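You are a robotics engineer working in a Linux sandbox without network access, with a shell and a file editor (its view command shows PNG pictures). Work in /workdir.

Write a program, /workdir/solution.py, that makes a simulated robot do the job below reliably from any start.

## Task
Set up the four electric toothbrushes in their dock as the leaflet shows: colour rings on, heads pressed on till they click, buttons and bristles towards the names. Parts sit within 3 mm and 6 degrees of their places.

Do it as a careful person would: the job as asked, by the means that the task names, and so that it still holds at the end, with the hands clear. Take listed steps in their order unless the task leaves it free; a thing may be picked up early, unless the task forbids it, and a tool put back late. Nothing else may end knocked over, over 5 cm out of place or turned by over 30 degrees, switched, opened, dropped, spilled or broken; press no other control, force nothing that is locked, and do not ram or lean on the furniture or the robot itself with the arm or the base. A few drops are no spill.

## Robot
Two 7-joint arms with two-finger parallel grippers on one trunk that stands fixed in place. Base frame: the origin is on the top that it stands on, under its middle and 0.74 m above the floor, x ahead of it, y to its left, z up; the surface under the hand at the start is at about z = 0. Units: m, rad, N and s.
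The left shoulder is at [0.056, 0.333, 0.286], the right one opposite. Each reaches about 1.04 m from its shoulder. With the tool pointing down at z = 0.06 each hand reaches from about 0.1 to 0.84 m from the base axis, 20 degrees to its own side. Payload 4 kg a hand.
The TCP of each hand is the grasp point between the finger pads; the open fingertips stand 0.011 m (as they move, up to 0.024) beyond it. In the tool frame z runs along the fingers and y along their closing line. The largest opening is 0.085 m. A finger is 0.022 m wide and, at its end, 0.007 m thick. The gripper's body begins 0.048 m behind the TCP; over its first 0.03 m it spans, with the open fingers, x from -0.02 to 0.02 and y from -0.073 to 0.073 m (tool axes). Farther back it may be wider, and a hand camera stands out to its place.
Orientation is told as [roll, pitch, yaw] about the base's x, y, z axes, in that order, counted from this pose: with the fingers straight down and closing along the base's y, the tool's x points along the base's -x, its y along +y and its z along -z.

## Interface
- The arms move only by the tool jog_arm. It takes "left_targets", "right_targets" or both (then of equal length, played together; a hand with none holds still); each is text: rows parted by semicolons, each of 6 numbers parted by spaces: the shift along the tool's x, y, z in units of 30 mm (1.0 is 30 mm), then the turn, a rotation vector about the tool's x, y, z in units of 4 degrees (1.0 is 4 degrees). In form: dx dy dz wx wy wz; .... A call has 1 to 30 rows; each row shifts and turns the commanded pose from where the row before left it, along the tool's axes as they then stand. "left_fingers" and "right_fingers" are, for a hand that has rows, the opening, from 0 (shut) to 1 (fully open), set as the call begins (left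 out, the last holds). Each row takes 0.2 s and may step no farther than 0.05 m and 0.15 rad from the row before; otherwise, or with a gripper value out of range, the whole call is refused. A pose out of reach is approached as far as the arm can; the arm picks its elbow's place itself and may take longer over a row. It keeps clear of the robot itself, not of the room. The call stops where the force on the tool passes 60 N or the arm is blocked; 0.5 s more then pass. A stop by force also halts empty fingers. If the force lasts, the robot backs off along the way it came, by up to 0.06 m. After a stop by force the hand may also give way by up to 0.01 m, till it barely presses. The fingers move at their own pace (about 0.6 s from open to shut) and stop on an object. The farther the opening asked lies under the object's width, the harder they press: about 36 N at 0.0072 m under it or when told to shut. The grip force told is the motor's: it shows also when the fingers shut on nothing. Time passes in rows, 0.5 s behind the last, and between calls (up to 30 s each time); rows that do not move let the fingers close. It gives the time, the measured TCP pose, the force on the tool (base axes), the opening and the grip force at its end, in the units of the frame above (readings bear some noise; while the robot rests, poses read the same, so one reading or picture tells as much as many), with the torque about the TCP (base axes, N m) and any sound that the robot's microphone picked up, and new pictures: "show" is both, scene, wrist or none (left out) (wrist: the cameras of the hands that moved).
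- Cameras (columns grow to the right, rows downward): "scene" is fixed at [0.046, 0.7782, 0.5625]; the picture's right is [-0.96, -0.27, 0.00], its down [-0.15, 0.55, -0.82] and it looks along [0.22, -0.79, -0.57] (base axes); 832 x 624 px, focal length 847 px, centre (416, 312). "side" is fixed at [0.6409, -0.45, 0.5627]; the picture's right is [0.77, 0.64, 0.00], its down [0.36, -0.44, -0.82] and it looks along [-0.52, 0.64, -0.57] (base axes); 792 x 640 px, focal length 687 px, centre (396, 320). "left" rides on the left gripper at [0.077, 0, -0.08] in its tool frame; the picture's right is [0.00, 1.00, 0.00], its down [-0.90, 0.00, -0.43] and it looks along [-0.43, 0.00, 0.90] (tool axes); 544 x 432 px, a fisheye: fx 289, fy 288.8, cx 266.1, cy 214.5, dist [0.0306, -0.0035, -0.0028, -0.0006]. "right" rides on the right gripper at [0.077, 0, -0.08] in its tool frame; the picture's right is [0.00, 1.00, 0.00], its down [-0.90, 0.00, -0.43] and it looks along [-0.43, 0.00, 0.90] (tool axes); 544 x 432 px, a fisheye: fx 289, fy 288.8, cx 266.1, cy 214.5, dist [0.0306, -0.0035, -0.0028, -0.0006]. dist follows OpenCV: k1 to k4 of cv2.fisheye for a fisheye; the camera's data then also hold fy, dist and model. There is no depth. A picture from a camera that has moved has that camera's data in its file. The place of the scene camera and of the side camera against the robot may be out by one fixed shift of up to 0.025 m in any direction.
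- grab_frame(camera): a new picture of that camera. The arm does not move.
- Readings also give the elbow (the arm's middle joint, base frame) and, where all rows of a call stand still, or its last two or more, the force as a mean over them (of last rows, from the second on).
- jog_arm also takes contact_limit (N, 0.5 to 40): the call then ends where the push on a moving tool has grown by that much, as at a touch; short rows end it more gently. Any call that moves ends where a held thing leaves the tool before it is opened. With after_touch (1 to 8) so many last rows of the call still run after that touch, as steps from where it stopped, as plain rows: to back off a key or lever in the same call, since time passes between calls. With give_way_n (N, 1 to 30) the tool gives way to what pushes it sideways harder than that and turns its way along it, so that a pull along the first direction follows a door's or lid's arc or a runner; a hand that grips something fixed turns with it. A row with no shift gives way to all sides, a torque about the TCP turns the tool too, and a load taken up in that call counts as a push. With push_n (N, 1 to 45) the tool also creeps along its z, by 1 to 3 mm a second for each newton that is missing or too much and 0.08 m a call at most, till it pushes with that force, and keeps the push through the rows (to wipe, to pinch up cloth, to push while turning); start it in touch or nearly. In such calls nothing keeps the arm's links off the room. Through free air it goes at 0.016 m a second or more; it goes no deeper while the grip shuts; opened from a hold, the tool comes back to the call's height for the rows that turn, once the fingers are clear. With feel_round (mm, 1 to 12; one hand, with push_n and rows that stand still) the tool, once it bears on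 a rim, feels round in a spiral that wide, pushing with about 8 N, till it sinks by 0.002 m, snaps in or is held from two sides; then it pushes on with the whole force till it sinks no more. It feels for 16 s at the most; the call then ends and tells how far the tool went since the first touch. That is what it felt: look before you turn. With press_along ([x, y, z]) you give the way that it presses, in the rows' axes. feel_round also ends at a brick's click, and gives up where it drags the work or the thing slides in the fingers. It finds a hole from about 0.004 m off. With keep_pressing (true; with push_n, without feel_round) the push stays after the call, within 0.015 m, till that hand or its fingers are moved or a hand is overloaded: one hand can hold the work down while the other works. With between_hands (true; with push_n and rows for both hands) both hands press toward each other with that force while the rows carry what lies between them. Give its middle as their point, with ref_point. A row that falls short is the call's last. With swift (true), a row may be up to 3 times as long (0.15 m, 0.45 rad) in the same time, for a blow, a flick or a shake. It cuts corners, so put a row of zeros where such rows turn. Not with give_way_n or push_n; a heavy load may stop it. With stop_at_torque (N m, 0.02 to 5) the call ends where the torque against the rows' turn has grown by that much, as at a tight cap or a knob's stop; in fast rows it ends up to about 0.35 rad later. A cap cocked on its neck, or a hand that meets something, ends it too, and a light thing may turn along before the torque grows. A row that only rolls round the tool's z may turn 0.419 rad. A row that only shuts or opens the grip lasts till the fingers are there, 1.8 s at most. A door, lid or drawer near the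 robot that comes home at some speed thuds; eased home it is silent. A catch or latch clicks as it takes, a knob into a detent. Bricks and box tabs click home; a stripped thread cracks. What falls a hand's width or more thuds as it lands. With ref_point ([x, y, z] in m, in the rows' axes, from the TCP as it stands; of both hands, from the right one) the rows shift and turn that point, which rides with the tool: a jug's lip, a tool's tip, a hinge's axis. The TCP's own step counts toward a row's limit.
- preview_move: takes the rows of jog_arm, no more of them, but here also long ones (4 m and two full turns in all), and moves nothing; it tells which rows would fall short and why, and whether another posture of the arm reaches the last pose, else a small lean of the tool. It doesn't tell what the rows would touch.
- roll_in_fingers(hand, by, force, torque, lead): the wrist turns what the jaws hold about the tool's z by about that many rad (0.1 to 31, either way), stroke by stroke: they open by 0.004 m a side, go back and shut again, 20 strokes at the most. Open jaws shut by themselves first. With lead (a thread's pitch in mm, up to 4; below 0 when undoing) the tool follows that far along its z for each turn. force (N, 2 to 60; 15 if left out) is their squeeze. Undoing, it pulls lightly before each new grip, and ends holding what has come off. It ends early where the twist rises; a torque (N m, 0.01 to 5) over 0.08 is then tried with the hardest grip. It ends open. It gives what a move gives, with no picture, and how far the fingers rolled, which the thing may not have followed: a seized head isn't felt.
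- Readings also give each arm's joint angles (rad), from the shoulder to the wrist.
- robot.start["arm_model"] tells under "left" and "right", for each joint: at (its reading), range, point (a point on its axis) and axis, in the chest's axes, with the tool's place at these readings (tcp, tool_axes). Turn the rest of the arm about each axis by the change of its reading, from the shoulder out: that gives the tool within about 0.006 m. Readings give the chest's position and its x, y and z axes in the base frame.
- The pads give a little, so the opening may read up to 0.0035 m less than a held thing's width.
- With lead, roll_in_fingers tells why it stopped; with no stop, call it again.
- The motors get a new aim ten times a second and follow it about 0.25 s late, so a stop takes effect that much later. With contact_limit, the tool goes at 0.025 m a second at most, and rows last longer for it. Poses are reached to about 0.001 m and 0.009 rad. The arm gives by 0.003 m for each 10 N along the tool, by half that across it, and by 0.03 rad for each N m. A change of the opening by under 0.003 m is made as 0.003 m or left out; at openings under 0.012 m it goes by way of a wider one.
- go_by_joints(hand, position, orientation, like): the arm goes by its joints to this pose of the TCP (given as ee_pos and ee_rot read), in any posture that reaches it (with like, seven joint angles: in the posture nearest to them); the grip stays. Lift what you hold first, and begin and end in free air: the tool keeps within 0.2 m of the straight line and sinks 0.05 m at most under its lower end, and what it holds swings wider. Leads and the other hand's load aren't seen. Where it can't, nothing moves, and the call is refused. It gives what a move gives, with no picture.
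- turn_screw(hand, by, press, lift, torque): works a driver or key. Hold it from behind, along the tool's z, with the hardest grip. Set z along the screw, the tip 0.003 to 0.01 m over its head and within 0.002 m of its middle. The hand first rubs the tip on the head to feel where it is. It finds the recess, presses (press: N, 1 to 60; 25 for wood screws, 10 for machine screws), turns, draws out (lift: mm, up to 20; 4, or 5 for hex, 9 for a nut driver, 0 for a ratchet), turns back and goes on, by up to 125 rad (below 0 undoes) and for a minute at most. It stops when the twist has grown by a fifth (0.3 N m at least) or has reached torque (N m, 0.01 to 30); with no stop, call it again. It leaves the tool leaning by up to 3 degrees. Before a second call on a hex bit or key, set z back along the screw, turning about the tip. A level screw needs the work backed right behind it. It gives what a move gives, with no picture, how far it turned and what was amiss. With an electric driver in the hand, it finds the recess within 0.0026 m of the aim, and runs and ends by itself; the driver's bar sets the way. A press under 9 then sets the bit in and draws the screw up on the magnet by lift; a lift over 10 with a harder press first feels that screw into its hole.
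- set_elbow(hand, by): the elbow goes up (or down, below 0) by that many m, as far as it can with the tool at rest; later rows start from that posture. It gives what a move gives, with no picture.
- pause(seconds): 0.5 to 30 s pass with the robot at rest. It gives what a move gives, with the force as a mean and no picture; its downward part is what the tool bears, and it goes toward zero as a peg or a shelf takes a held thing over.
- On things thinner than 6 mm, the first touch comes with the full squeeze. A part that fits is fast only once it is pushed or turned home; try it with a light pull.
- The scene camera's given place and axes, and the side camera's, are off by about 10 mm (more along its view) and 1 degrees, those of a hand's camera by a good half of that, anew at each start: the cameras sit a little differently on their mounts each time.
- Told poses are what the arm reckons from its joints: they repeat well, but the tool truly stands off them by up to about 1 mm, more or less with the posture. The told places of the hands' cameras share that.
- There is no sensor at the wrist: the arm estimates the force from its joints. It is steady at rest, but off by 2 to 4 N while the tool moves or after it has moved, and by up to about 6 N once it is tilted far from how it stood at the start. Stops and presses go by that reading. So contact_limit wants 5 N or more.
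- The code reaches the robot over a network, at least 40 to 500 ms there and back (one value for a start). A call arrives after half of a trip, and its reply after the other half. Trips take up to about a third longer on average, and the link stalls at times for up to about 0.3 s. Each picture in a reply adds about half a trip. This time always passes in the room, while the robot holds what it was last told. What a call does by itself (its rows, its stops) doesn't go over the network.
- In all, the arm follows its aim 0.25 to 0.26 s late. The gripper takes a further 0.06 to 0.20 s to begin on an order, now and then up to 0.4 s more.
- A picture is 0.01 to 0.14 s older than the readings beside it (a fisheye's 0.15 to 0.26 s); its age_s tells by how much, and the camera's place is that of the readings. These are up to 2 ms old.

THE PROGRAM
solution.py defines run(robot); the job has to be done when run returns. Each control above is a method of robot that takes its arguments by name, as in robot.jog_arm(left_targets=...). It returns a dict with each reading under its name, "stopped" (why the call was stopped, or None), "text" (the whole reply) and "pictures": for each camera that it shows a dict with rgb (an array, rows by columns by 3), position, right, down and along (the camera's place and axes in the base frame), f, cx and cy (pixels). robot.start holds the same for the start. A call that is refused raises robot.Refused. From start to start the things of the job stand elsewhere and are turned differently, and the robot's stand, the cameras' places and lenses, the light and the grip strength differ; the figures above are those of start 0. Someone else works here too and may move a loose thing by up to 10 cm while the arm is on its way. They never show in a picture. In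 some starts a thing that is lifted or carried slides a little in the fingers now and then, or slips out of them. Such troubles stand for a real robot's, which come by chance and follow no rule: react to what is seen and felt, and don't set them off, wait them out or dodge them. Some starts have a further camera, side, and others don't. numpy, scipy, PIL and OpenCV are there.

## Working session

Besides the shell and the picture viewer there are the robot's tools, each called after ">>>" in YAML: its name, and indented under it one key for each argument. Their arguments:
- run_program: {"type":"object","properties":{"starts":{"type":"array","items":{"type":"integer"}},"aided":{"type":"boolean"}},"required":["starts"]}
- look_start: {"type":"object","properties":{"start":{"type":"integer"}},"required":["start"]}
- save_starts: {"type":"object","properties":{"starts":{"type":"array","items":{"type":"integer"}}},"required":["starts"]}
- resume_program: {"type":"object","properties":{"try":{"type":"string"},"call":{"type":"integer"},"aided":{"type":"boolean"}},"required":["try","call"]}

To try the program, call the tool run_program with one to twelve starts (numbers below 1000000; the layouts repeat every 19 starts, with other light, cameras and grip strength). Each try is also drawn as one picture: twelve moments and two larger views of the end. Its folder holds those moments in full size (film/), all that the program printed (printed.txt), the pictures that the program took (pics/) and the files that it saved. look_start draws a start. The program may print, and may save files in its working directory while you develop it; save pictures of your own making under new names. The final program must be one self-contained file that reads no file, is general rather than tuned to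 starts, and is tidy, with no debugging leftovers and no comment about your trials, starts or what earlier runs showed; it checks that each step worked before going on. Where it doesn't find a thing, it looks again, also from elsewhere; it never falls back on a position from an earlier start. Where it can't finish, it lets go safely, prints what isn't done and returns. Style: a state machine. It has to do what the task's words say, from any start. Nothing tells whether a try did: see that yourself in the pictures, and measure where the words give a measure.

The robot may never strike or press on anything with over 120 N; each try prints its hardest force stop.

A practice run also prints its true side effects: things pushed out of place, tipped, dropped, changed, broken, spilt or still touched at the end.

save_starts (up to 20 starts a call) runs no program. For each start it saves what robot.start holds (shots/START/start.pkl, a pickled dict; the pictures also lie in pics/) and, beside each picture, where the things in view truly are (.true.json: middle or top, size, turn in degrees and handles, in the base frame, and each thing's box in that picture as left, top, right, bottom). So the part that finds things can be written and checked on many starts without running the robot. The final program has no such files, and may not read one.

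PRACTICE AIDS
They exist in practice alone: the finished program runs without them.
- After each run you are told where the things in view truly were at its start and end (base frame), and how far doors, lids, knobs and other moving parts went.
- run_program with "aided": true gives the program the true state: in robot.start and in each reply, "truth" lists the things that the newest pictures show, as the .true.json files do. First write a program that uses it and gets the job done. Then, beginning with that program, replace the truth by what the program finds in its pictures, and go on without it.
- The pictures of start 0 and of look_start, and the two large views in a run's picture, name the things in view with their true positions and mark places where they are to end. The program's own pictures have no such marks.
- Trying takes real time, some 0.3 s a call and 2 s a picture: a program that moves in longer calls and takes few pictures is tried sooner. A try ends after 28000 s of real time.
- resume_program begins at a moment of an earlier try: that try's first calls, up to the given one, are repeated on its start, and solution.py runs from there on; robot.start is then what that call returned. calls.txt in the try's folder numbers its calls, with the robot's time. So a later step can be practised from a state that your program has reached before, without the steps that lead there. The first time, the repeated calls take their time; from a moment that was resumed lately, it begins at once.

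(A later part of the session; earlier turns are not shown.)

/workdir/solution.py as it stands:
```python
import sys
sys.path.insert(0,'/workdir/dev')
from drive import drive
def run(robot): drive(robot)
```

```bash
cd /workdir; cat src/i_job.py
```

```text
# ---------------------------------------------------------------- the job

State = Enum("State", "SURVEY CHOOSE SEARCH INSPECT SWEEP GRASP CARRY INSERT PRESS RELEASE TAMP VERIFY RECOVER "
                      "FINISH END")

MOST_TROUBLES, MOST_TRIES, MOST_LOOKS, MOST_SURVEYS = 60, 20, 10, 8
TOUCH, HARDEST_PUSH = 7, 48
AIMS = 0.0016 * np.concatenate([[0 * UP], circle(6)[[0, 2, 4, 3, 5, 1]], 1.7 * circle(12)[1::2]])


def cheapest(plans):
    return min(plans, key=lambda plan: plan.cost)


class Job:
    """The state machine. Each state is the method of that name, which returns the next state.

    SURVEY -> CHOOSE -> GRASP -> CARRY -> INSERT (-> PRESS) -> RELEASE -> CHOOSE ... -> VERIFY -> FINISH.
    CHOOSE also sends for SEARCH (a part is missing), INSPECT (a handle's front is not known), SWEEP (a fallen part
    cannot be taken where it is) and TAMP (a head has not clicked). Trouble in any state leads to RECOVER.
    """

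    def __init__(self, robot):
        self.hands = [Hand(robot, side) for side in ("left", "right")]
        self.scene = Scene(self.hands)
        self.hand = self.hands[0]
        self.part = self.plan = None
        self.grip = self.first_grip = None
        self.twist = self.first_width = 0.0
        self.views = []
        self.surveys = self.troubles = self.put_offs = 0

    def run(self):
        state = State.SURVEY
        while state is not State.END:
            try:
                state = self.step(state)
            except Trouble as trouble:
                print(f"Trouble in {state.name}: {trouble}")
                self.troubles += 1
                self.scene.setbacks += 1
                state = State.RECOVER if self.troubles < MOST_TROUBLES else State.FINISH

    def step(self, state):
        return getattr(self, state.name.lower())()

    # ---- moves and looks that the states share

    def go(self, hand, posture):
        """Takes a hand to a posture, with the other arm out of the way."""
        for other in self.hands:
            if other is not hand and not other.resting:
                self.move(other, other.rest)
        self.move(hand, posture)

    def move(self, hand, posture):
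        self.hand = hand
        spheres = hand_spheres(hand.opening)
        if self.scene.held:
            spheres = np.concatenate([spheres, self.part.spheres(self.grip)])
        hand.travel(posture, self.scene.obstacles(hand, resting=False), spheres)

    def rise(self, height):
        """Draws the working hand up, at a slant if something hangs over it."""
        position, axes = self.hand.pose
        columns = position + np.linspace(0.2, 1, 8)[:, None, None] * height * WAYS_UP
        room = self.scene.screens.hand_room(columns, axes, hand_spheres(self.hand.opening)).min(0)
        self.hand.glide((position + height * WAYS_UP[np.minimum(room, 0).argmax()], axes), step=0.015)

    def see(self, pose=None):
        """A new picture from the working hand, after it has gone to the pose."""
        if pose is None:
            self.hand.look()
        else:
            self.hand.glide(pose, look=True)
        view = self.scene.take(self.hand)
        if self.scene.held:
            self.check_held(view)
        return view

    def see_from_best(self, target, merit, *but):
        """A picture of the target from a place of merit that has not been tried since the last progress, if any."""
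        tried = np.array([view.place for view in self.views] + [-UP])

        def fresh_merit(eyes):
            return merit(eyes) - 0.7 * np.exp(-length(eyes[:, None] - tried).min(1) / 0.06)

        cover = self.scene.cover(*but)
        vantage = cheapest(Vantage(self.scene, hand, target, fresh_merit, cover) for hand in self.hands)
        if math.isinf(vantage.cost):
            return None
        self.go(vantage.hand, vantage.posture)
        self.hand.open_wide()
        self.views.append(self.see())
        return self.views[-1]

    def all_there(self, view):
        """Tells whether the picture shows the parts where they were; if not, older pictures no longer count."""
        if self.scene.observe(view):
            return True
        self.views = [view]
        return False

    def holding(self):
        return self.hand.opening > 0.004

    def put_down(self):
        """Lowers what is held, if anything, till it touches, and lets it go there."""
        hand, part = self.hand, self.scene.held
        if part:
            hand.glide(raised(hand.pose, -0.005 - part.lowest(compose(hand.pose, self.grip))), step=0.005, touch=TOUCH)
            hand.fingers(self.plan.opening)
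            part.pose, part.lost, self.scene.held = compose(hand.pose, self.grip), True, None
            self.rise(LEAST_RISE)

    def check_held(self, view):
        """Makes sure that the part is still in the fingers, and measures how far it has slid or swung in them."""
        part = self.part
        if not self.holding():
            raise Trouble(f"the {part.name} has left the fingers")
        position, axes = compose(view.tool, self.first_grip)
        pads = view.tool[0] + (FINGERTIP - part.bite) * view.tool[1][:, 2]
        ahead = unit(np.cross(view.tool[1][:, 1], axes[:, 2]))
        frame = np.stack([ahead, np.cross(axes[:, 2], ahead), axes[:, 2]], -1)
        sags, play = part.looseness(self.first_width - self.hand.opening)
        spread = (0.001 if self.plan.lying else 0.0003, 0.001, 0.002, *(np.array(play) / 2 + 1e-4))
        sags = np.outer(sags, axes[:, 2])
        if self.plan.lying:
            sags = np.vstack([sags, 0.004 * axes @ self.plan.origin[1][2]])
        swings = [times * angle * axis for angle, axis in zip(play[:2], frame.T) if angle > 0.02
                  for times in (1, -1, 2, -2)]
        best = 0
        for sag in sags:
            for swing in [0 * UP] + swings:
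                pose = pads + turn(swing) @ (position - sag - pads), turn(swing) @ axes
                fit = Fit(part.outline, pose, [view], spread, 3, None, frame, pads)
                score = fit.strength * (fit.support > 0.3) / (1 + 20 * length(sag - sags[0]) + 2 * length(swing))
                if score > best:
                    best, self.grip = score, compose(undo(view.tool), fit.pose)
        part.pose = compose(view.tool, self.grip)

    # ---- states: finding things

    def survey(self):
        """Looks round with both hands from high up, and finds all things in those pictures."""
        if self.surveys == MOST_SURVEYS:
            return State.FINISH
        shift = (0, 0.15, -0.1, 0.08)[self.surveys % 4]
        self.surveys += 1
        views = []
        for hand in self.hands:
            if hand.pose[0][2] < 0.305:
                hand.glide(raised(hand.pose, 0.31 - hand.pose[0][2]))
            hand.open_wide()
        for hand in sorted(self.hands, key=lambda hand: hand.inward * hand.pose[0][1]):
            side = math.copysign(2.0, hand.joints[6] * hand.chain.signs[6])
            for swing, lean, spins in ((0.3, -0.3, (side, 0, -side)), (1.0, -0.15, (-side, 0, side))):
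                for spin in spins:
                    swing_, lean_ = (swing + abs(shift)) * hand.inward, lean + shift
                    posture = hand.chain.signs * (swing_, lean_, 0, 1.62, 0, 1.32 - lean_, spin)
                    if np.abs(posture - hand.joints)[:6].max() < 0.3:
                        views.append(self.see(hand.chain.forward(posture)[:2]))
                    else:
                        self.go(hand, posture)
                        views.append(self.see())
        if self.scene.dock:
            self.scene.follow_slabs(views)
        elif not self.scene.chart(views):
            print("The dock, the holder or the leaflet was not found; looking again.")
            return State.SURVEY
        spots = self.scene.spots(views)
        for part in self.scene.parts:
            if part.lost:
                self.scene.locate(part, views, spots)
        for handle in self.scene.parts[:4]:
            for view in views:
                if not handle.lost:
                    self.scene.measure(handle, view, 0.003, stays=True)
        return State.CHOOSE

    def search(self):
        """Looks for a missing part, nearest first to where it was last seen, till an aimed look bears out a find."""
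        scene, part = self.scene, self.part
        part.tries += 1
        last, leeway = (WORKPLACE, 0.5) if part.pose is None else (part.pose[0] * (1, 1, 0), 0.25)
        promise = scene.table * np.exp(-length(CELLS - last) / leeway)
        ground = CELLS + (scene.ground(CELLS)[..., None] + 0.004) * UP
        suspect = None if part.pose is None else part.middle
        aims = []
        for _ in range(MOST_LOOKS):
            aims.append(CELLS.reshape(-1, 3)[promise.argmax()] + 0.04 * UP if suspect is None else suspect)
            promise *= 1 - 0.8 * np.exp(-length(CELLS - aims[-1] * (1, 1, 0)) / 0.1)
            part.lost, suspect = True, None
            view = self.see_from_best(aims[-1], lambda eyes: 0)
            if view is None:
                continue
            seen = view.past(Space(scene.cover(), scene.slabs(0))).sees(ground)
            promise *= 1 - 0.8 * seen * ramp(0.55 - length(ground - view.place), 0.2)
            self.all_there(view)
            scene.follow_slabs(self.views)
            sureness = scene.locate(part, self.views, scene.spots(self.views))
            if not part.lost and length(aims - part.middle).min() > 0.03:
                suspect = part.middle
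            elif sureness > 0.35:
                break
        if not part.lost:
            return State.CHOOSE
        part.doubted.clear()
        self.views.clear()
        return State.SURVEY

    def inspect(self):
        """Looks at a handle from where its front is likeliest to be, and measures all handles in that picture."""
        scene, handle = self.scene, self.part
        odds = (YAWS == 0) if handle.yaw_doubt < 1 else np.exp(handle.votes / 10)
        fronts = apply(handle.pose[1] @ about_z(YAWS), FRONT)
        target = handle.pose[0] + 0.07 * UP

        def merit(eyes):
            facing = np.maximum(unit(eyes - target) @ fronts.T - 0.1, 0) @ odds / length(eyes - target)
            return facing / facing.max()

        handle.looks += 1
        view = self.see_from_best(target, merit, handle)
        if view is None:
            return State.CHOOSE
        self.all_there(view)
        if scene.seated(handle):
            scene.measure_dock(view)
        for each in scene.parts[:4]:
            if not each.lost:
                scene.measure(each, view, stays=each.plumb)
        return State.CHOOSE

    # ---- states: doing the work

    def choose(self):
        """Decides on the next step: all handles first, then all rings, then all heads."""
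        scene = self.scene
        undone = scene.undone()
        if not undone:
            return State.VERIFY
        todo = [part for part in undone if type(part) is type(undone[0])]
        for self.part in scene.parts:
            if self.part.lost:
                return State.SEARCH if self.part.tries < MOST_TRIES else State.FINISH
        todo = [part for part in todo if not scene.seated(part)] or todo
        todo = [part for part in todo if part.tries < MOST_TRIES]
        for self.part in todo:
            if isinstance(self.part, Head) and self.part.pressed and scene.seated(self.part):
                return State.TAMP
            if self.part.worth_a_look:
                return State.INSPECT
        strays = [part for part in scene.strays() if part.tries < MOST_TRIES]
        stubborn = [part for part in todo if not part.upright and scene.setbacks % 4 == 3]
        for parts, way in ((stubborn, Removal), (todo, Transfer), (strays, Removal), (strays, Sweeping),
                           (todo, Removal), (todo, Sweeping)):
            plans = []
            for part in parts:
                if not plans or cheapest(plans).cost > 6.5:
                    plans += [way(scene, hand, part) for hand in self.hands]
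            if plans and cheapest(plans).cost < math.inf:
                self.plan = cheapest(plans)
                self.part = self.plan.part
                return State.SWEEP if way is Sweeping else State.GRASP
        if not todo:
            return State.FINISH
        todo[0].doubt()
        return State.CHOOSE

    def sighted(self, view, doubt):
        """Measures the part that the hand is coming down on; the answer is like that of Scene.measure."""
        if not self.all_there(view):
            raise Trouble("something is not where it was")
        measured = self.scene.measure(self.part, view, doubt)
        (position, axes), planned = self.plan.pick(), compose(self.plan.origin, self.plan.grip)
        if length(position - planned[0]) > 0.015 or length(turn_of(axes @ planned[1].T)) > 0.45:
            raise Trouble(f"the {self.part.name} is not as it was")
        return measured

    def approach(self):
        """Comes down to just above the part, looking on the way; tells the tool's pose at the part."""
        plan, part, hand = self.plan, self.part, self.plan.hand
        part.tries += 1
        self.go(hand, plan.top)
        hand.fingers(plan.opening)
        from_afar = self.sighted(self.see(), 0.01)
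        pose = plan.pick()
        if not hand.can_reach(pose):
            raise Trouble(f"the {part.name} is out of reach")
        lead = max(max(a[2], b[2]) + radius for a, b, radius in part.capsules(part.pose)) + 0.042 - pose[0][2]
        from_near = self.sighted(self.see(plan.pick(lead)), 0.004)
        if not (from_afar if from_near is None else from_near):
            part.doubt()
            raise Trouble(f"the {part.name} is not plain to see")
        hand.glide(plan.pick(lead))
        return plan.pick()

    def sweep(self):
        """Pushes a fallen part that the fingers cannot get round into the open."""
        plan, part, hand = self.plan, self.part, self.plan.hand
        pose = self.approach()
        if hand.glide(pose, step=0.005, touch=TOUCH):
            if hand.pose[0][2] - pose[0][2] > 0.005:
                part.doubt()
                raise Trouble(f"the hand met something on its way down beside the {part.name}")
            pose = hand.pose
        hand.glide((pose[0] + plan.stroke, pose[1]), step=0.005, touch=2 * TOUCH)
        part.pose, part.lost = (part.pose[0] + hand.pose[0] - pose[0], part.pose[1]), True
        self.views.clear()
        self.rise(LEAST_RISE)
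        return State.CHOOSE

    def grasp(self):
        """Takes the part and lifts it."""
        scene, plan, part, hand = self.scene, self.plan, self.part, self.plan.hand
        pose = self.approach()
        touched = hand.glide(pose, step=0.005, touch=TOUCH + 2)
        if touched and hand.pose[0][2] - pose[0][2] > 0.004 * plan.lying:
            raise Trouble(f"the hand met something on its way down to the {part.name}")
        self.sighted(self.see(), 0.002)
        hand.glide(plan.pick(touched * (hand.pose[0][2] + 0.003 - plan.pick()[0][2])), step=0.005, touch=2 * TOUCH)
        hand.fingers(0)
        if not -0.004 < hand.opening - part.width < 0.006:
            part.doubt()
            raise Trouble(f"the fingers missed the {part.name}")
        self.grip = self.first_grip = compose(undo(hand.pose), part.pose)
        self.first_width, self.put_offs = hand.opening, 0
        scene.held, plan.origin = part, part.pose
        part.gripped()
        top = hand.aim[0] + plan.lift, hand.aim[1]
        way_out = unit(plan.lift) if plan.lying or isinstance(part, Ring) else part.pose[1][:, 2]
        hand.glide((hand.aim[0] + 0.025 * way_out, hand.aim[1]), step=0.008)
        self.see(top)
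        return State.CARRY

    def carry(self):
        """Takes the held part to above its goal."""
        scene, plan, part, hand = self.scene, self.plan, self.part, self.hand
        handle = scene.parts[part.slot]
        tools = compose(plan.end(YAWS), undo(self.grip))
        space = scene.obstacles(hand) if plan.aside else scene.obstacles(hand, handle)
        station = Station(hand, tools, np.isfinite(plan.twists), plan.goal[0][2], space, hand_spheres(plan.opening))
        cost = station.cost + plan.twists + 2 * scene.blind(raised(tools, 0.03), plan.goal[0], handle)
        cost += 0.1 * np.abs(station.top - hand.joints).sum(1) + scene.whim(cost.shape)
        if math.isinf(cost.min()):
            raise Trouble(f"the {part.name} cannot be put down as it is held")
        self.twist = YAWS[cost.argmin()]
        self.go(hand, station.top[cost.argmin()])
        return State.INSERT

    def seat_pose(self, view):
        """The tool's pose with the held part at its goal, as the picture tells it."""
        scene, plan, part = self.scene, self.plan, self.part
        self.all_there(view)
        if not plan.aside:
            handle = scene.parts[part.slot]
            there = scene.measure_dock(view) is not False and (part is handle or scene.seated(handle))
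            if not there or length(scene.goal(part)[0] - plan.goal[0]) > 0.015:
                raise Trouble(f"the place for the {part.name} is not where it was")
            if part is not handle:
                scene.measure_seated(handle, view)
            plan.goal = scene.goal(part)
        return compose(plan.end(self.twist), undo(self.grip))

    def insert(self):
        """Lowers the held part till it touches; if that is too high up, it is lifted and aimed anew.

        So is a head that gets right down unpressed: it is beside its shaft.
        """
        plan, part, hand = self.plan, self.part, self.hand
        pose = self.seat_pose(self.see())
        if not hand.can_reach(pose):
            raise Trouble(f"the place for the {part.name} is out of reach")
        head = isinstance(part, Head) and not plan.aside
        sags, _ = part.looseness(self.first_width - hand.opening)
        above, snug = part.entry + max(0.012, max(sags) + 0.004), 0.04 if plan.aside else part.snug
        for offset in AIMS:
            pose = self.seat_pose(self.see(raised(pose, above)))
            shifted = pose[0] + offset, pose[1]
            hand.glide(raised(shifted, above - 0.004), step=0.005)
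            slid = length(self.grip[0] - self.first_grip[0])
            arrived = hand.glide(raised(shifted, -0.012 - slid), step=0.0025, touch=TOUCH)
            gap = hand.pose[0][2] - pose[0][2]
            beside = head and gap < 0.002
            if arrived and gap < snug and not beside and self.holding():
                return State.PRESS if head else State.RELEASE
            hand.glide(raised(hand.aim, above - gap), step=0.01)
        raise Trouble(f"the {part.name} does not go in")

    def press(self):
        """Pushes the head down its shaft until it clicks, or slides in the fingers."""
        hand, head = self.hand, self.part
        foot = compose(hand.pose, self.grip)[0][2]
        head.pressed = True
        head.home = hand.push_home(hand.pose[0][2] - foot + self.plan.goal[0][2] - 0.003, HARDEST_PUSH)
        return State.RELEASE

    def release(self):
        """Lets go, draws back, and checks that the part stands where it was put."""
        scene, plan, part, hand = self.scene, self.plan, self.part, self.hand
        position, axes = plan.end(self.twist)
        held = compose(hand.pose, self.grip)
        if not plan.lying:
            axes = about_z(yaw_of(held[1]))
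        if isinstance(part, Head) and not (part.home or plan.aside):
            position = position + np.clip(held[0][2] - position[2], 0.005, 0.015) * UP
        hand.fingers(plan.opening)
        scene.held = None
        if plan.lying:
            part.settle((position, axes))
        part.released((position, axes))
        part.lost = plan.aside
        scene.setbacks = scene.setbacks + 1 if plan.aside else 0
        self.views.clear()
        hand.glide(raised(hand.aim, 0.02), step=0.01)
        self.all_there(self.see(raised(hand.aim, LEAST_RISE - 0.02)))
        return State.CHOOSE

    def tamp(self):
        """Presses a head home that has not clicked, with the shut fingers on its top."""
        scene, head = self.scene, self.part
        head.tries += 1
        plan = cheapest(Tamping(scene, hand, head) for hand in self.hands)
        if math.isinf(plan.cost):
            raise Trouble(f"the {head.name} is out of reach")
        hand = plan.hand
        self.go(hand, plan.top)
        view = self.see()
        if not self.all_there(view):
            raise Trouble("something is not where it was")
        scene.measure_dock(view)
        pose = compose(scene.goal(head), plan.grip)
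        hand.fingers(0)
        hand.glide(raised(pose, 0.03))
        if not hand.glide(raised(pose, -0.005), step=0.0025, touch=TOUCH):
            head.lost = True
            raise Trouble(f"the {head.name} was not felt")
        head.home = hand.push_home(pose[0][2] - 0.005, HARDEST_PUSH) or hand.pose[0][2] - pose[0][2] < 0.002
        hand.glide(raised(pose, 0.06))
        return State.CHOOSE

    def verify(self):
        """Looks at the finished dock from its front."""
        scene = self.scene
        target, front = scene.dock[0] + 0.14 * UP, scene.dock[1] @ FRONT
        view = self.see_from_best(target, lambda eyes: unit((eyes - target) * (1, 1, 0)) @ front, *scene.parts)
        if view is None:
            return State.FINISH
        for handle in scene.parts[:4]:
            handle.lost = scene.measure(handle, view, 0.003, stays=True) is False
        self.all_there(view)
        return State.CHOOSE if any(part.lost for part in scene.parts) else State.FINISH

    # ---- states: when things go wrong, and the end

    def recover(self):
        """Takes stock of the fingers, rises clear, and sets aside a part that is still held.

        After a run of setbacks, all that is not yet done is looked for anew.
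        """
        scene, part, hand = self.scene, self.part, self.hand
        hand.wait()
        self.views.clear()
        if scene.held and not self.holding():
            below = compose(hand.pose, self.grip)[0] * (1, 1, 0), np.eye(3)
            over_seat = length((below[0] - scene.goal(part)[0])[:2]) < 0.02
            part.pose, part.lost, scene.held = scene.goal(part) if over_seat else below, True, None
        if not scene.held and part and hand.opening < part.opening - 0.004:
            hand.fingers(part.opening)
        lowest = compose(hand.pose, self.grip)[0][2] if scene.held else hand.pose[0][2] - FINGERTIP
        if lowest < CRUISE + 0.06:
            self.rise(np.clip(CRUISE - lowest, 0.06, LEAST_RISE + 0.03))
        if scene.held and self.put_offs < 4:
            self.put_offs += 1
            self.plan.set_aside(scene)
            return State.CARRY
        self.put_down()
        if scene.dock and scene.setbacks % 6:
            return State.CHOOSE
        for part in scene.undone():
            part.lost = True
        return State.SURVEY

    def finish(self):
        """Sets down what is still held, puts the arms to rest, and tells what is not done."""
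        scene, hand = self.scene, self.hand
        try:
            self.put_down()
            self.go(hand, hand.rest)
        except Trouble as trouble:
            print(f"The arms are not at rest: {trouble}")
        undone = [part.name for part in scene.undone()]
        print("Not done: " + ", ".join(undone) if undone else "All four toothbrushes are set up.")
        return State.END


def run(robot):
    Job(robot).run()
```

```bash
cd /workdir; cat src/*.py > solution.py; cp solution.py dev/solution_033.py; python -c "import solution; print('ok')"; awk 'length>120' solution.py | wc -l; python -m pyflakes solution.py 2>&1 | head
```

```text
ok
0
python3.13: No module named pyflakes
```

>>> run_program:
  starts: [92,93,94,95,115,97,98,99,119,120]

```text
start 92: the program ran to its end; ended at 1434 s after 550 calls; force stops 0; side effects: none; picture: runs/033_start92/film.png
truly, at the start (base frame, m): toothbrush dock middle [0.18, 0.026, 0.017], turned -89.0 degrees; black toothbrush handle middle [0.217, 0.387, 0.085], turned -59.0 degrees; red brush ring middle [0.028, -0.102, 0.004], turned -79.0 degrees; white toothbrush handle middle [0.276, 0.266, 0.085], turned -115.0 degrees; purple brush ring middle [0.182, -0.208, 0.004], turned 132.0 degrees; pink toothbrush handle middle [0.14, 0.277, 0.085], turned -33.0 degrees; yellow brush ring middle [0.315, 0.183, 0.004], turned -157.0 degrees; green toothbrush handle middle [0.424, 0.338, 0.085], turned -94.0 degrees; blue brush ring middle [0.262, -0.228, 0.004], turned -16.0 degrees; fresh brush head middle [0.277, -0.05, 0.05], turned -86.0 degrees; fresh brush head middle [0.28, -0.09, 0.05], turned -86.0 degrees; fresh brush head middle [0.283, -0.129, 0.05], turned -86.0 degrees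; fresh brush head middle [0.286, -0.169, 0.05], turned -86.0 degrees; leaflet middle [0.519, 0.058, 0.133], turned -107.0 degrees; brush head holder middle [0.284, -0.109, 0.014], turned -86.0 degrees; ninth socket switch middle [0.809, -0.305, 0.287], turned to -7.0 degrees (shut -7.0, open 7.0)
truly, at the end (base frame, m): toothbrush dock middle [0.18, 0.026, 0.017], turned -89.0 degrees; black toothbrush handle middle [0.185, 0.117, 0.105], turned -88.0 degrees; red brush ring middle [0.186, 0.117, 0.164], turned -93.0 degrees; white toothbrush handle middle [0.187, 0.056, 0.105], turned -87.0 degrees; purple brush ring middle [0.187, 0.056, 0.164], turned -90.0 degrees; pink toothbrush handle middle [0.189, -0.003, 0.105], turned -90.0 degrees; yellow brush ring middle [0.189, -0.004, 0.164], turned 159.0 degrees; green toothbrush handle middle [0.19, -0.064, 0.105], turned -89.0 degrees; blue brush ring middle [0.19, -0.064, 0.164], turned 85.0 degrees; fresh brush head middle [0.187, -0.003, 0.207], turned -89.0 degrees; fresh brush head middle [0.183, 0.117, 0.207], turned -91.0 degrees; fresh brush head middle [0.188, -0.064, 0.207], turned -90.0 degrees; fresh brush head middle [0.185, 0.056, 0.207], turned -90.0 degrees
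truly, parts that move: ninth socket switch turns from -7 (shut) to 7 (open) degrees: -7 at the start, -7 to -7 on the way, -7 at the end
All four toothbrushes are set up.

start 93: the program ran to its end; ended at 1657 s after 721 calls; force stops 0; side effects: none; picture: runs/033_start93/film.png
truly, at the start (base frame, m): toothbrush dock middle [0.277, -0.238, 0.017], turned 99.0 degrees; black toothbrush handle middle [0.073, -0.204, 0.085], turned 4.0 degrees; red brush ring middle [0.227, -0.398, 0.004], turned -15.0 degrees; white toothbrush handle middle [0.227, -0.04, 0.085], turned -35.0 degrees; purple brush ring middle [0.564, -0.253, 0.004], turned -81.0 degrees; pink toothbrush handle middle [0.09, -0.084, 0.085], turned 26.0 degrees; yellow brush ring middle [0.585, -0.376, 0.004], turned -106.0 degrees; green toothbrush handle middle [0.151, -0.128, 0.085], turned -75.0 degrees; blue brush ring middle [0.341, -0.521, 0.004], turned -126.0 degrees; fresh brush head middle [0.429, -0.331, 0.05], turned -46.0 degrees; fresh brush head middle [0.456, -0.36, 0.05], turned -46.0 degrees; fresh brush head middle [0.484, -0.389, 0.05], turned -46.0 degrees; fresh brush head middle [0.512, -0.418, 0.05], turned -46.0 degrees; leaflet middle [0.461, 0.076, 0.133], turned -43.0 degrees; brush head holder middle [0.472, -0.373, 0.014], turned -46.0 degrees
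truly, at the end (base frame, m): toothbrush dock middle [0.277, -0.238, 0.017], turned 99.0 degrees; black toothbrush handle middle [0.282, -0.328, 0.105], turned 99.0 degrees; red brush ring middle [0.282, -0.328, 0.164], turned 5.0 degrees; white toothbrush handle middle [0.273, -0.268, 0.105], turned 100.0 degrees; purple brush ring middle [0.273, -0.268, 0.164], turned 153.0 degrees; pink toothbrush handle middle [0.264, -0.209, 0.105], turned 100.0 degrees; yellow brush ring middle [0.264, -0.21, 0.164], turned -143.0 degrees; green toothbrush handle middle [0.256, -0.15, 0.105], turned 99.0 degrees; blue brush ring middle [0.256, -0.15, 0.164], turned -108.0 degrees; fresh brush head middle [0.284, -0.328, 0.206], turned 96.0 degrees; fresh brush head middle [0.258, -0.149, 0.207], turned 95.0 degrees; fresh brush head middle [0.275, -0.268, 0.207], turned 98.0 degrees; fresh brush head middle [0.266, -0.209, 0.207], turned 96.0 degrees
truly, parts that move: ninth socket switch turns from -7 (shut) to 7 (open) degrees: -7 at the start, -7 to -7 on the way, -7 at the end
Trouble in GRASP: stopped in row 4 (left hand): the held thing left the tool; the commanded pose is now the measured one
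Trouble in GRASP: stopped in row 1 (left hand): the held thing left the tool; the commanded pose is now the measured one
Trouble in INSERT: stopped in row 5 (left hand): the held thing left the tool; the commanded pose is now the measured one
Trouble in INSERT: the red ring does not go in
Trouble in GRASP: stopped in row 8 (right hand): the held thing left the tool; the commanded pose is now the measured one
Trouble in CARRY: stopped (right hand): the held thing left the tool; the commanded pose is now the measured one
All four toothbrushes are set up.

start 94: the program ran to its end; ended at 647 s after 338 calls; force stops 0; side effects: none; picture: runs/033_start94/film.png
truly, at the start (base frame, m): toothbrush dock middle [0.363, -0.236, 0.017], turned 13.0 degrees; black toothbrush handle middle [0.1, -0.142, 0.085], turned -34.0 degrees; red brush ring middle [0.549, -0.304, 0.004], turned 19.0 degrees; white toothbrush handle middle [0.184, -0.12, 0.085], turned -88.0 degrees; purple brush ring middle [0.375, -0.584, 0.004], turned -91.0 degrees; pink toothbrush handle middle [0.258, -0.096, 0.085], turned -24.0 degrees; yellow brush ring middle [0.614, -0.574, 0.004], turned -12.0 degrees; green toothbrush handle middle [0.135, -0.057, 0.085], turned -43.0 degrees; blue brush ring middle [0.518, -0.63, 0.004], turned 74.0 degrees; fresh brush head middle [0.466, -0.368, 0.05], turned -59.0 degrees; fresh brush head middle [0.486, -0.402, 0.05], turned -59.0 degrees; fresh brush head middle [0.507, -0.436, 0.05], turned -59.0 degrees; fresh brush head middle [0.527, -0.471, 0.05], turned -59.0 degrees; leaflet middle [0.614, -0.05, 0.133], turned -39.0 degrees; brush head holder middle [0.498, -0.418, 0.014], turned -59.0 degrees
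truly, at the end (base frame, m): toothbrush dock middle [0.363, -0.236, 0.017], turned 13.0 degrees; black toothbrush handle middle [0.273, -0.248, 0.105], turned 13.0 degrees; red brush ring middle [0.273, -0.248, 0.164], turned -30.0 degrees; white toothbrush handle middle [0.332, -0.235, 0.105], turned 13.0 degrees; purple brush ring middle [0.333, -0.235, 0.164], turned -18.0 degrees; pink toothbrush handle middle [0.391, -0.222, 0.105], turned 13.0 degrees; yellow brush ring middle [0.391, -0.221, 0.164], turned 32.0 degrees; green toothbrush handle middle [0.449, -0.209, 0.105], turned 12.0 degrees; blue brush ring middle [0.449, -0.209, 0.164], turned 161.0 degrees; fresh brush head middle [0.274, -0.25, 0.207], turned 11.0 degrees; fresh brush head middle [0.333, -0.237, 0.207], turned 13.0 degrees; fresh brush head middle [0.391, -0.224, 0.208], turned 12.0 degrees; fresh brush head middle [0.45, -0.211, 0.207], turned 11.0 degrees
All four toothbrushes are set up.

start 95: the program ran to its end; ended at 817 s after 363 calls; force stops 0; side effects: none; picture: runs/033_start95/film.png
truly, at the start (base frame, m): toothbrush dock middle [0.289, 0.225, 0.017], turned -171.0 degrees; black toothbrush handle middle [0.152, 0.419, 0.085], turned -41.0 degrees; red brush ring middle [0.183, -0.172, 0.004], turned 162.0 degrees; white toothbrush handle middle [0.328, 0.351, 0.085], turned -123.0 degrees; purple brush ring middle [0.242, 0.081, 0.004], turned 161.0 degrees; pink toothbrush handle middle [0.151, 0.335, 0.085], turned -19.0 degrees; yellow brush ring middle [0.298, -0.219, 0.004], turned 1.0 degrees; green toothbrush handle middle [0.38, 0.344, 0.085], turned -80.0 degrees; blue brush ring middle [0.303, 0.082, 0.004], turned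 50.0 degrees; fresh brush head middle [0.197, 0.012, 0.05], turned -81.0 degrees; fresh brush head middle [0.203, -0.028, 0.05], turned -81.0 degrees; fresh brush head middle [0.209, -0.067, 0.05], turned -81.0 degrees; fresh brush head middle [0.215, -0.107, 0.05], turned -81.0 degrees; leaflet middle [0.594, 0.145, 0.133], turned -91.0 degrees; brush head holder middle [0.208, -0.047, 0.014], turned -81.0 degrees; ninth socket switch middle [0.809, -0.255, 0.287], turned to -7.0 degrees (shut -7.0, open 7.0)
truly, at the end (base frame, m): toothbrush dock middle [0.289, 0.225, 0.017], turned -171.0 degrees; black toothbrush handle middle [0.38, 0.232, 0.105], turned -170.0 degrees; red brush ring middle [0.38, 0.232, 0.164], turned -128.0 degrees; white toothbrush handle middle [0.32, 0.223, 0.105], turned -168.0 degrees; purple brush ring middle [0.32, 0.222, 0.164], turned -145.0 degrees; pink toothbrush handle middle [0.26, 0.212, 0.105], turned -168.0 degrees; yellow brush ring middle [0.261, 0.212, 0.164], turned -80.0 degrees; green toothbrush handle middle [0.202, 0.202, 0.105], turned -170.0 degrees; blue brush ring middle [0.202, 0.202, 0.164], turned 74.0 degrees; fresh brush head middle [0.26, 0.214, 0.207], turned -169.0 degrees; fresh brush head middle [0.319, 0.225, 0.206], turned -169.0 degrees; fresh brush head middle [0.202, 0.204, 0.208], turned -172.0 degrees; fresh brush head middle [0.379, 0.234, 0.207], turned -168.0 degrees
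truly, parts that move: ninth socket switch turns from -7 (shut) to 7 (open) degrees: -7 at the start, -7 to -7 on the way, -7 at the end
All four toothbrushes are set up.

start 115: the program ran to its end; ended at 1022 s after 455 calls; force stops 0; side effects: none; picture: runs/033_start115/film.png
truly, at the start (base frame, m): toothbrush dock middle [0.18, 0.149, 0.017], turned -171.0 degrees; black toothbrush handle middle [0.122, 0.25, 0.085], turned -93.0 degrees; red brush ring middle [0.352, -0.232, 0.004], turned 35.0 degrees; white toothbrush handle middle [0.279, 0.266, 0.085], turned -104.0 degrees; purple brush ring middle [0.163, -0.034, 0.004], turned 107.0 degrees; pink toothbrush handle middle [0.206, 0.303, 0.085], turned -52.0 degrees; yellow brush ring middle [0.151, -0.298, 0.004], turned 59.0 degrees; green toothbrush handle middle [0.188, 0.407, 0.085], turned -72.0 degrees; blue brush ring middle [0.171, 0.004, 0.004], turned -53.0 degrees; fresh brush head middle [0.226, -0.08, 0.05], turned -84.0 degrees; fresh brush head middle [0.231, -0.12, 0.05], turned -84.0 degrees; fresh brush head middle [0.235, -0.16, 0.05], turned -84.0 degrees; fresh brush head middle [0.239, -0.2, 0.05], turned -84.0 degrees; leaflet middle [0.534, 0.027, 0.133], turned -72.0 degrees; snake plant middle [0.645, -0.44, 0.25], turned -90.0 degrees; ninth socket switch middle [0.809, -0.305, 0.287], turned to -7.0 degrees (shut -7.0, open 7.0)
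truly, at the end (base frame, m): toothbrush dock middle [0.18, 0.149, 0.017], turned -171.0 degrees; black toothbrush handle middle [0.271, 0.155, 0.105], turned -172.0 degrees; red brush ring middle [0.271, 0.154, 0.164], turned -84.0 degrees; white toothbrush handle middle [0.21, 0.145, 0.105], turned -171.0 degrees; purple brush ring middle [0.211, 0.146, 0.164], turned 160.0 degrees; pink toothbrush handle middle [0.151, 0.138, 0.105], turned -170.0 degrees; yellow brush ring middle [0.151, 0.138, 0.164], turned 22.0 degrees; green toothbrush handle middle [0.091, 0.128, 0.105], turned -173.0 degrees; blue brush ring middle [0.091, 0.128, 0.164], turned -43.0 degrees; fresh brush head middle [0.27, 0.157, 0.206], turned -172.0 degrees; fresh brush head middle [0.21, 0.147, 0.207], turned -169.0 degrees; fresh brush head middle [0.091, 0.13, 0.206], turned -175.0 degrees; fresh brush head middle [0.151, 0.14, 0.206], turned -172.0 degrees
truly, parts that move: ninth socket switch turns from -7 (shut) to 7 (open) degrees: -7 at the start, -7 to -7 on the way, -7 at the end
Trouble in CARRY: stopped (left hand): the held thing left the tool; the commanded pose is now the measured one
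Trouble in GRASP: the red ring is not plain to see
All four toothbrushes are set up.

start 97: the program ran to its end; ended at 835 s after 391 calls; force stops 0; side effects: none; picture: runs/033_start97/film.png
truly, at the start (base frame, m): toothbrush dock middle [0.35, -0.286, 0.017], turned -45.0 degrees; black toothbrush handle middle [0.327, -0.13, 0.085], turned -29.0 degrees; red brush ring middle [0.434, -0.241, 0.004], turned 143.0 degrees; white toothbrush handle middle [0.172, -0.132, 0.085], turned -83.0 degrees; purple brush ring middle [0.26, -0.313, 0.004], turned -149.0 degrees; pink toothbrush handle middle [0.257, -0.138, 0.085], turned 25.0 degrees; yellow brush ring middle [0.381, -0.539, 0.004], turned -177.0 degrees; green toothbrush handle middle [0.247, -0.04, 0.085], turned -73.0 degrees; blue brush ring middle [0.469, -0.562, 0.004], turned -111.0 degrees; fresh brush head middle [0.495, -0.414, 0.05], turned -59.0 degrees; fresh brush head middle [0.515, -0.448, 0.05], turned -59.0 degrees; fresh brush head middle [0.536, -0.483, 0.05], turned -59.0 degrees; fresh brush head middle [0.556, -0.517, 0.05], turned -59.0 degrees; brush head holder middle [0.527, -0.465, 0.014], turned -59.0 degrees; leaflet middle [0.604, -0.154, 0.133], turned -42.0 degrees
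truly, at the end (base frame, m): toothbrush dock middle [0.35, -0.286, 0.017], turned -45.0 degrees; black toothbrush handle middle [0.293, -0.217, 0.105], turned -47.0 degrees; red brush ring middle [0.293, -0.217, 0.164], turned 128.0 degrees; white toothbrush handle middle [0.334, -0.259, 0.105], turned -42.0 degrees; purple brush ring middle [0.335, -0.258, 0.164], turned -150.0 degrees; pink toothbrush handle middle [0.377, -0.302, 0.105], turned -44.0 degrees; yellow brush ring middle [0.377, -0.302, 0.164], turned -148.0 degrees; green toothbrush handle middle [0.42, -0.344, 0.105], turned -44.0 degrees; blue brush ring middle [0.42, -0.344, 0.164], turned -79.0 degrees; fresh brush head middle [0.291, -0.218, 0.207], turned -45.0 degrees; fresh brush head middle [0.333, -0.26, 0.206], turned -45.0 degrees; fresh brush head middle [0.418, -0.345, 0.207], turned -46.0 degrees; fresh brush head middle [0.375, -0.303, 0.206], turned -43.0 degrees
All four toothbrushes are set up.

start 98: the program ran to its end; ended at 753 s after 373 calls; force stops 0; side effects: none; picture: runs/033_start98/film.png
truly, at the start (base frame, m): toothbrush dock middle [0.243, 0.067, 0.017], turned -91.0 degrees; black toothbrush handle middle [0.158, 0.314, 0.085], turned -93.0 degrees; red brush ring middle [0.329, -0.252, 0.004], turned 130.0 degrees; white toothbrush handle middle [0.313, 0.23, 0.085], turned -126.0 degrees; purple brush ring middle [0.34, 0.164, 0.004], turned -16.0 degrees; pink toothbrush handle middle [0.145, 0.203, 0.085], turned -28.0 degrees; yellow brush ring middle [0.321, -0.008, 0.004], turned -123.0 degrees; green toothbrush handle middle [0.223, 0.352, 0.085], turned -82.0 degrees; blue brush ring middle [0.41, -0.357, 0.004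], turned 147.0 degrees; fresh brush head middle [0.212, -0.187, 0.05], turned -115.0 degrees; fresh brush head middle [0.195, -0.223, 0.05], turned -115.0 degrees; fresh brush head middle [0.178, -0.26, 0.05], turned -115.0 degrees; fresh brush head middle [0.162, -0.296, 0.05], turned -115.0 degrees; leaflet middle [0.55, 0.005, 0.133], turned -103.0 degrees; snake plant middle [0.645, -0.49, 0.25], turned -90.0 degrees; ninth socket switch middle [0.809, -0.355, 0.287], turned to -7.0 degrees (shut -7.0, open 7.0)
truly, at the end (base frame, m): toothbrush dock middle [0.243, 0.067, 0.017], turned -91.0 degrees; black toothbrush handle middle [0.253, 0.156, 0.105], turned -94.0 degrees; red brush ring middle [0.252, 0.156, 0.164], turned 69.0 degrees; white toothbrush handle middle [0.252, 0.096, 0.105], turned -90.0 degrees; purple brush ring middle [0.252, 0.096, 0.164], turned -16.0 degrees; pink toothbrush handle middle [0.251, 0.036, 0.105], turned -91.0 degrees; yellow brush ring middle [0.251, 0.037, 0.164], turned -167.0 degrees; green toothbrush handle middle [0.25, -0.023, 0.105], turned -90.0 degrees; blue brush ring middle [0.25, -0.023, 0.164], turned -124.0 degrees; fresh brush head middle [0.251, 0.156, 0.207], turned -91.0 degrees; fresh brush head middle [0.248, -0.023, 0.207], turned -91.0 degrees; fresh brush head middle [0.25, 0.096, 0.206], turned -92.0 degrees; fresh brush head middle [0.249, 0.037, 0.207], turned -90.0 degrees
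truly, parts that move: ninth socket switch turns from -7 (shut) to 7 (open) degrees: -7 at the start, -7 to -7 on the way, -7 at the end; tenth socket switch turns from -7 (shut) to 7 (open) degrees: 7 at the start, 7 to 7 on the way, 7 at the end
All four toothbrushes are set up.

start 99: the program ran to its end; ended at 828 s after 374 calls; force stops 0; side effects: none; picture: runs/033_start99/film.png
truly, at the start (base frame, m): toothbrush dock middle [0.169, 0.035, 0.017], turned 108.0 degrees; black toothbrush handle middle [0.197, 0.34, 0.085], turned -77.0 degrees; red brush ring middle [0.363, -0.048, 0.004], turned -35.0 degrees; white toothbrush handle middle [0.324, 0.177, 0.085], turned -96.0 degrees; purple brush ring middle [0.307, -0.08, 0.004], turned 144.0 degrees; pink toothbrush handle middle [0.159, 0.261, 0.085], turned -74.0 degrees; yellow brush ring middle [0.037, -0.09, 0.004], turned -7.0 degrees; green toothbrush handle middle [0.233, 0.23, 0.085], turned -84.0 degrees; blue brush ring middle [0.185, -0.197, 0.004], turned 22.0 degrees; fresh brush head middle [0.291, -0.154, 0.05], turned -67.0 degrees; fresh brush head middle [0.307, -0.191, 0.05], turned -67.0 degrees; fresh brush head middle [0.323, -0.227, 0.05], turned -67.0 degrees; fresh brush head middle [0.339, -0.264, 0.05], turned -67.0 degrees; leaflet middle [0.55, 0.059, 0.133], turned -100.0 degrees; brush head holder middle [0.317, -0.208, 0.014], turned -67.0 degrees; snake plant middle [0.645, -0.49, 0.25], turned -90.0 degrees
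truly, at the end (base frame, m): toothbrush dock middle [0.169, 0.035, 0.017], turned 108.0 degrees; black toothbrush handle middle [0.189, -0.052, 0.105], turned 110.0 degrees; red brush ring middle [0.189, -0.052, 0.164], turned -92.0 degrees; white toothbrush handle middle [0.17, 0.005, 0.105], turned 106.0 degrees; purple brush ring middle [0.171, 0.004, 0.164], turned 162.0 degrees; pink toothbrush handle middle [0.152, 0.062, 0.105], turned 108.0 degrees; yellow brush ring middle [0.152, 0.062, 0.164], turned -36.0 degrees; green toothbrush handle middle [0.133, 0.118, 0.105], turned 108.0 degrees; blue brush ring middle [0.134, 0.118, 0.164], turned 178.0 degrees; fresh brush head middle [0.172, 0.005, 0.206], turned 107.0 degrees; fresh brush head middle [0.191, -0.052, 0.207], turned 108.0 degrees; fresh brush head middle [0.154, 0.063, 0.207], turned 108.0 degrees; fresh brush head middle [0.135, 0.119, 0.206], turned 110.0 degrees
Trouble in GRASP: something is not where it was
All four toothbrushes are set up.

start 119: the program ran to its end; ended at 770 s after 380 calls; force stops 0; side effects: none; picture: runs/033_start119/film.png
truly, at the start (base frame, m): toothbrush dock middle [0.191, 0.235, 0.017], turned -84.0 degrees; black toothbrush handle middle [0.051, 0.504, 0.085], turned -44.0 degrees; red brush ring middle [0.07, 0.039, 0.004], turned 69.0 degrees; white toothbrush handle middle [0.319, 0.317, 0.085], turned -118.0 degrees; purple brush ring middle [0.074, 0.181, 0.004], turned 77.0 degrees; pink toothbrush handle middle [0.132, 0.459, 0.085], turned -74.0 degrees; yellow brush ring middle [0.094, -0.134, 0.004], turned 113.0 degrees; green toothbrush handle middle [0.229, 0.492, 0.085], turned -120.0 degrees; blue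 brush ring middle [-0.043, 0.21, 0.004], turned -86.0 degrees; fresh brush head middle [0.22, 0.051, 0.05], turned -111.0 degrees; fresh brush head middle [0.206, 0.014, 0.05], turned -111.0 degrees; fresh brush head middle [0.192, -0.023, 0.05], turned -111.0 degrees; fresh brush head middle [0.178, -0.061, 0.05], turned -111.0 degrees; leaflet middle [0.47, 0.36, 0.133], turned -94.0 degrees; brush head holder middle [0.201, -0.005, 0.014], turned -111.0 degrees; tenth socket switch middle [0.709, -0.185, 0.287], turned to 7.0 degrees (shut -7.0, open 7.0)
truly, at the end (base frame, m): toothbrush dock middle [0.191, 0.235, 0.017], turned -84.0 degrees; black toothbrush handle middle [0.189, 0.326, 0.105], turned -84.0 degrees; red brush ring middle [0.189, 0.326, 0.164], turned -27.0 degrees; white toothbrush handle middle [0.196, 0.267, 0.105], turned -82.0 degrees; purple brush ring middle [0.197, 0.267, 0.164], turned 66.0 degrees; pink toothbrush handle middle [0.203, 0.207, 0.105], turned -83.0 degrees; yellow brush ring middle [0.204, 0.207, 0.164], turned -16.0 degrees; green toothbrush handle middle [0.21, 0.147, 0.105], turned -85.0 degrees; blue brush ring middle [0.21, 0.147, 0.164], turned -109.0 degrees; fresh brush head middle [0.208, 0.147, 0.206], turned -84.0 degrees; fresh brush head middle [0.201, 0.206, 0.207], turned -81.0 degrees; fresh brush head middle [0.194, 0.266, 0.207], turned -84.0 degrees; fresh brush head middle [0.187, 0.325, 0.207], turned -82.0 degrees
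truly, parts that move: tenth socket switch turns from -7 (shut) to 7 (open) degrees: 7 at the start, 7 to 7 on the way, 7 at the end; hobby room window sash turns from 0 (shut) to 80 (open) degrees: 0 at the start, 0 to 0 on the way, 0 at the end
All four toothbrushes are set up.

start 120: the program ran to its end; ended at 713 s after 378 calls; force stops 0; side effects: none; picture: runs/033_start120/film.png
truly, at the start (base frame, m): toothbrush dock middle [0.34, -0.245, 0.017], turned -5.0 degrees; black toothbrush handle middle [0.07, -0.205, 0.085], turned -48.0 degrees; red brush ring middle [0.627, -0.555, 0.004], turned 86.0 degrees; white toothbrush handle middle [0.177, -0.137, 0.085], turned -81.0 degrees; purple brush ring middle [0.305, -0.457, 0.004], turned 141.0 degrees; pink toothbrush handle middle [0.131, -0.195, 0.085], turned 18.0 degrees; yellow brush ring middle [0.388, -0.47, 0.004], turned -143.0 degrees; green toothbrush handle middle [0.072, -0.057, 0.085], turned -25.0 degrees; blue brush ring middle [0.563, -0.337, 0.004], turned -145.0 degrees; fresh brush head middle [0.452, -0.427, 0.05], turned -22.0 degrees; fresh brush head middle [0.489, -0.442, 0.05], turned -22.0 degrees; fresh brush head middle [0.527, -0.456, 0.05], turned -22.0 degrees; fresh brush head middle [0.564, -0.471, 0.05], turned -22.0 degrees; leaflet middle [0.566, -0.069, 0.133], turned -56.0 degrees; brush head holder middle [0.509, -0.447, 0.014], turned -22.0 degrees
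truly, at the end (base frame, m): toothbrush dock middle [0.34, -0.245, 0.017], turned -5.0 degrees; black toothbrush handle middle [0.251, -0.229, 0.105], turned -6.0 degrees; red brush ring middle [0.251, -0.229, 0.164], turned -130.0 degrees; white toothbrush handle middle [0.311, -0.234, 0.105], turned -4.0 degrees; purple brush ring middle [0.312, -0.234, 0.164], turned 180.0 degrees; pink toothbrush handle middle [0.37, -0.239, 0.105], turned -5.0 degrees; yellow brush ring middle [0.37, -0.238, 0.164], turned -86.0 degrees; green toothbrush handle middle [0.431, -0.243, 0.105], turned -5.0 degrees; blue brush ring middle [0.43, -0.244, 0.164], turned -129.0 degrees; fresh brush head middle [0.251, -0.231, 0.207], turned -4.0 degrees; fresh brush head middle [0.311, -0.236, 0.207], turned -3.0 degrees; fresh brush head middle [0.37, -0.241, 0.207], turned -8.0 degrees; fresh brush head middle [0.432, -0.246, 0.207], turned -5.0 degrees
All four toothbrushes are set up.
```

```bash
cd /workdir; ls runs/033_start94; head -c 1500 runs/033_start94/calls.txt; echo; grep -il click runs/033_start94/* 2>/dev/null
```

```text
calls.txt
film
film.png
pics
printed.txt
solution.py
1 1.0 s jog_arm
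2 5.1 s go_by_joints
3 9.2 s go_by_joints
4 11.9 s go_by_joints
5 12.9 s jog_arm
6 17.1 s jog_arm
7 24.3 s go_by_joints
8 25.3 s jog_arm
9 27.8 s go_by_joints
10 28.8 s jog_arm
11 33.0 s jog_arm
12 37.3 s jog_arm
13 40.8 s go_by_joints
14 44.3 s go_by_joints
15 50.8 s go_by_joints
16 51.8 s jog_arm
17 56.0 s jog_arm
18 63.1 s go_by_joints
19 64.1 s jog_arm
20 66.7 s go_by_joints
21 67.7 s jog_arm
22 71.9 s jog_arm
23 76.2 s jog_arm
24 108.5 s go_by_joints
25 109.5 s jog_arm
26 112.7 s go_by_joints
27 114.4 s go_by_joints
28 116.2 s go_by_joints
29 117.1 s jog_arm
30 121.7 s go_by_joints
31 122.9 s jog_arm
32 123.8 s jog_arm
33 124.0 s preview_move
34 126.0 s jog_arm
35 127.0 s jog_arm
36 131.1 s jog_arm
37 132.1 s jog_arm
38 133.0 s jog_arm
39 134.2 s jog_arm
40 135.5 s jog_arm
41 137.9 s jog_arm
42 140.9 s go_by_joints
43 141.9 s jog_arm
44 142.1 s preview_move
45 144.3 s jog_arm
46 145.2 s jog_arm
47 148.3 s jog_arm
48 149.3 s jog_arm
49 150.2 s jog_arm
50 152.0 s jog_arm
51 160.0 s go_by_joints
52 160.8 s jog_arm
53 161.7 s jog_arm
54 161.9 s preview_move
55 163.9 s jog_arm
56 164.8 s jog_arm
57 169.0 s jog_arm
58 169.9 s jog_arm
59 170.8 s jog_arm
60 172.0 s jog_arm
61 173.4 s jog_arm
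62 175.8 s jog_arm
63 181.3 s go_by_joints
64 182.3 s jog_arm
65 182.6 s preview_move
66 184.7 s jog_arm
67 185.7 s jog_arm
68 188.6 s jog_arm
69 189.6 s jog_arm
70 190.6 s jog_arm
71 192.3 s jog_arm
72 197.4 s go_by_joints
73 198.2 s jog_arm
74 199.2 s jog_arm
75 199.4 s pre
runs/033_start94/solution.py
```

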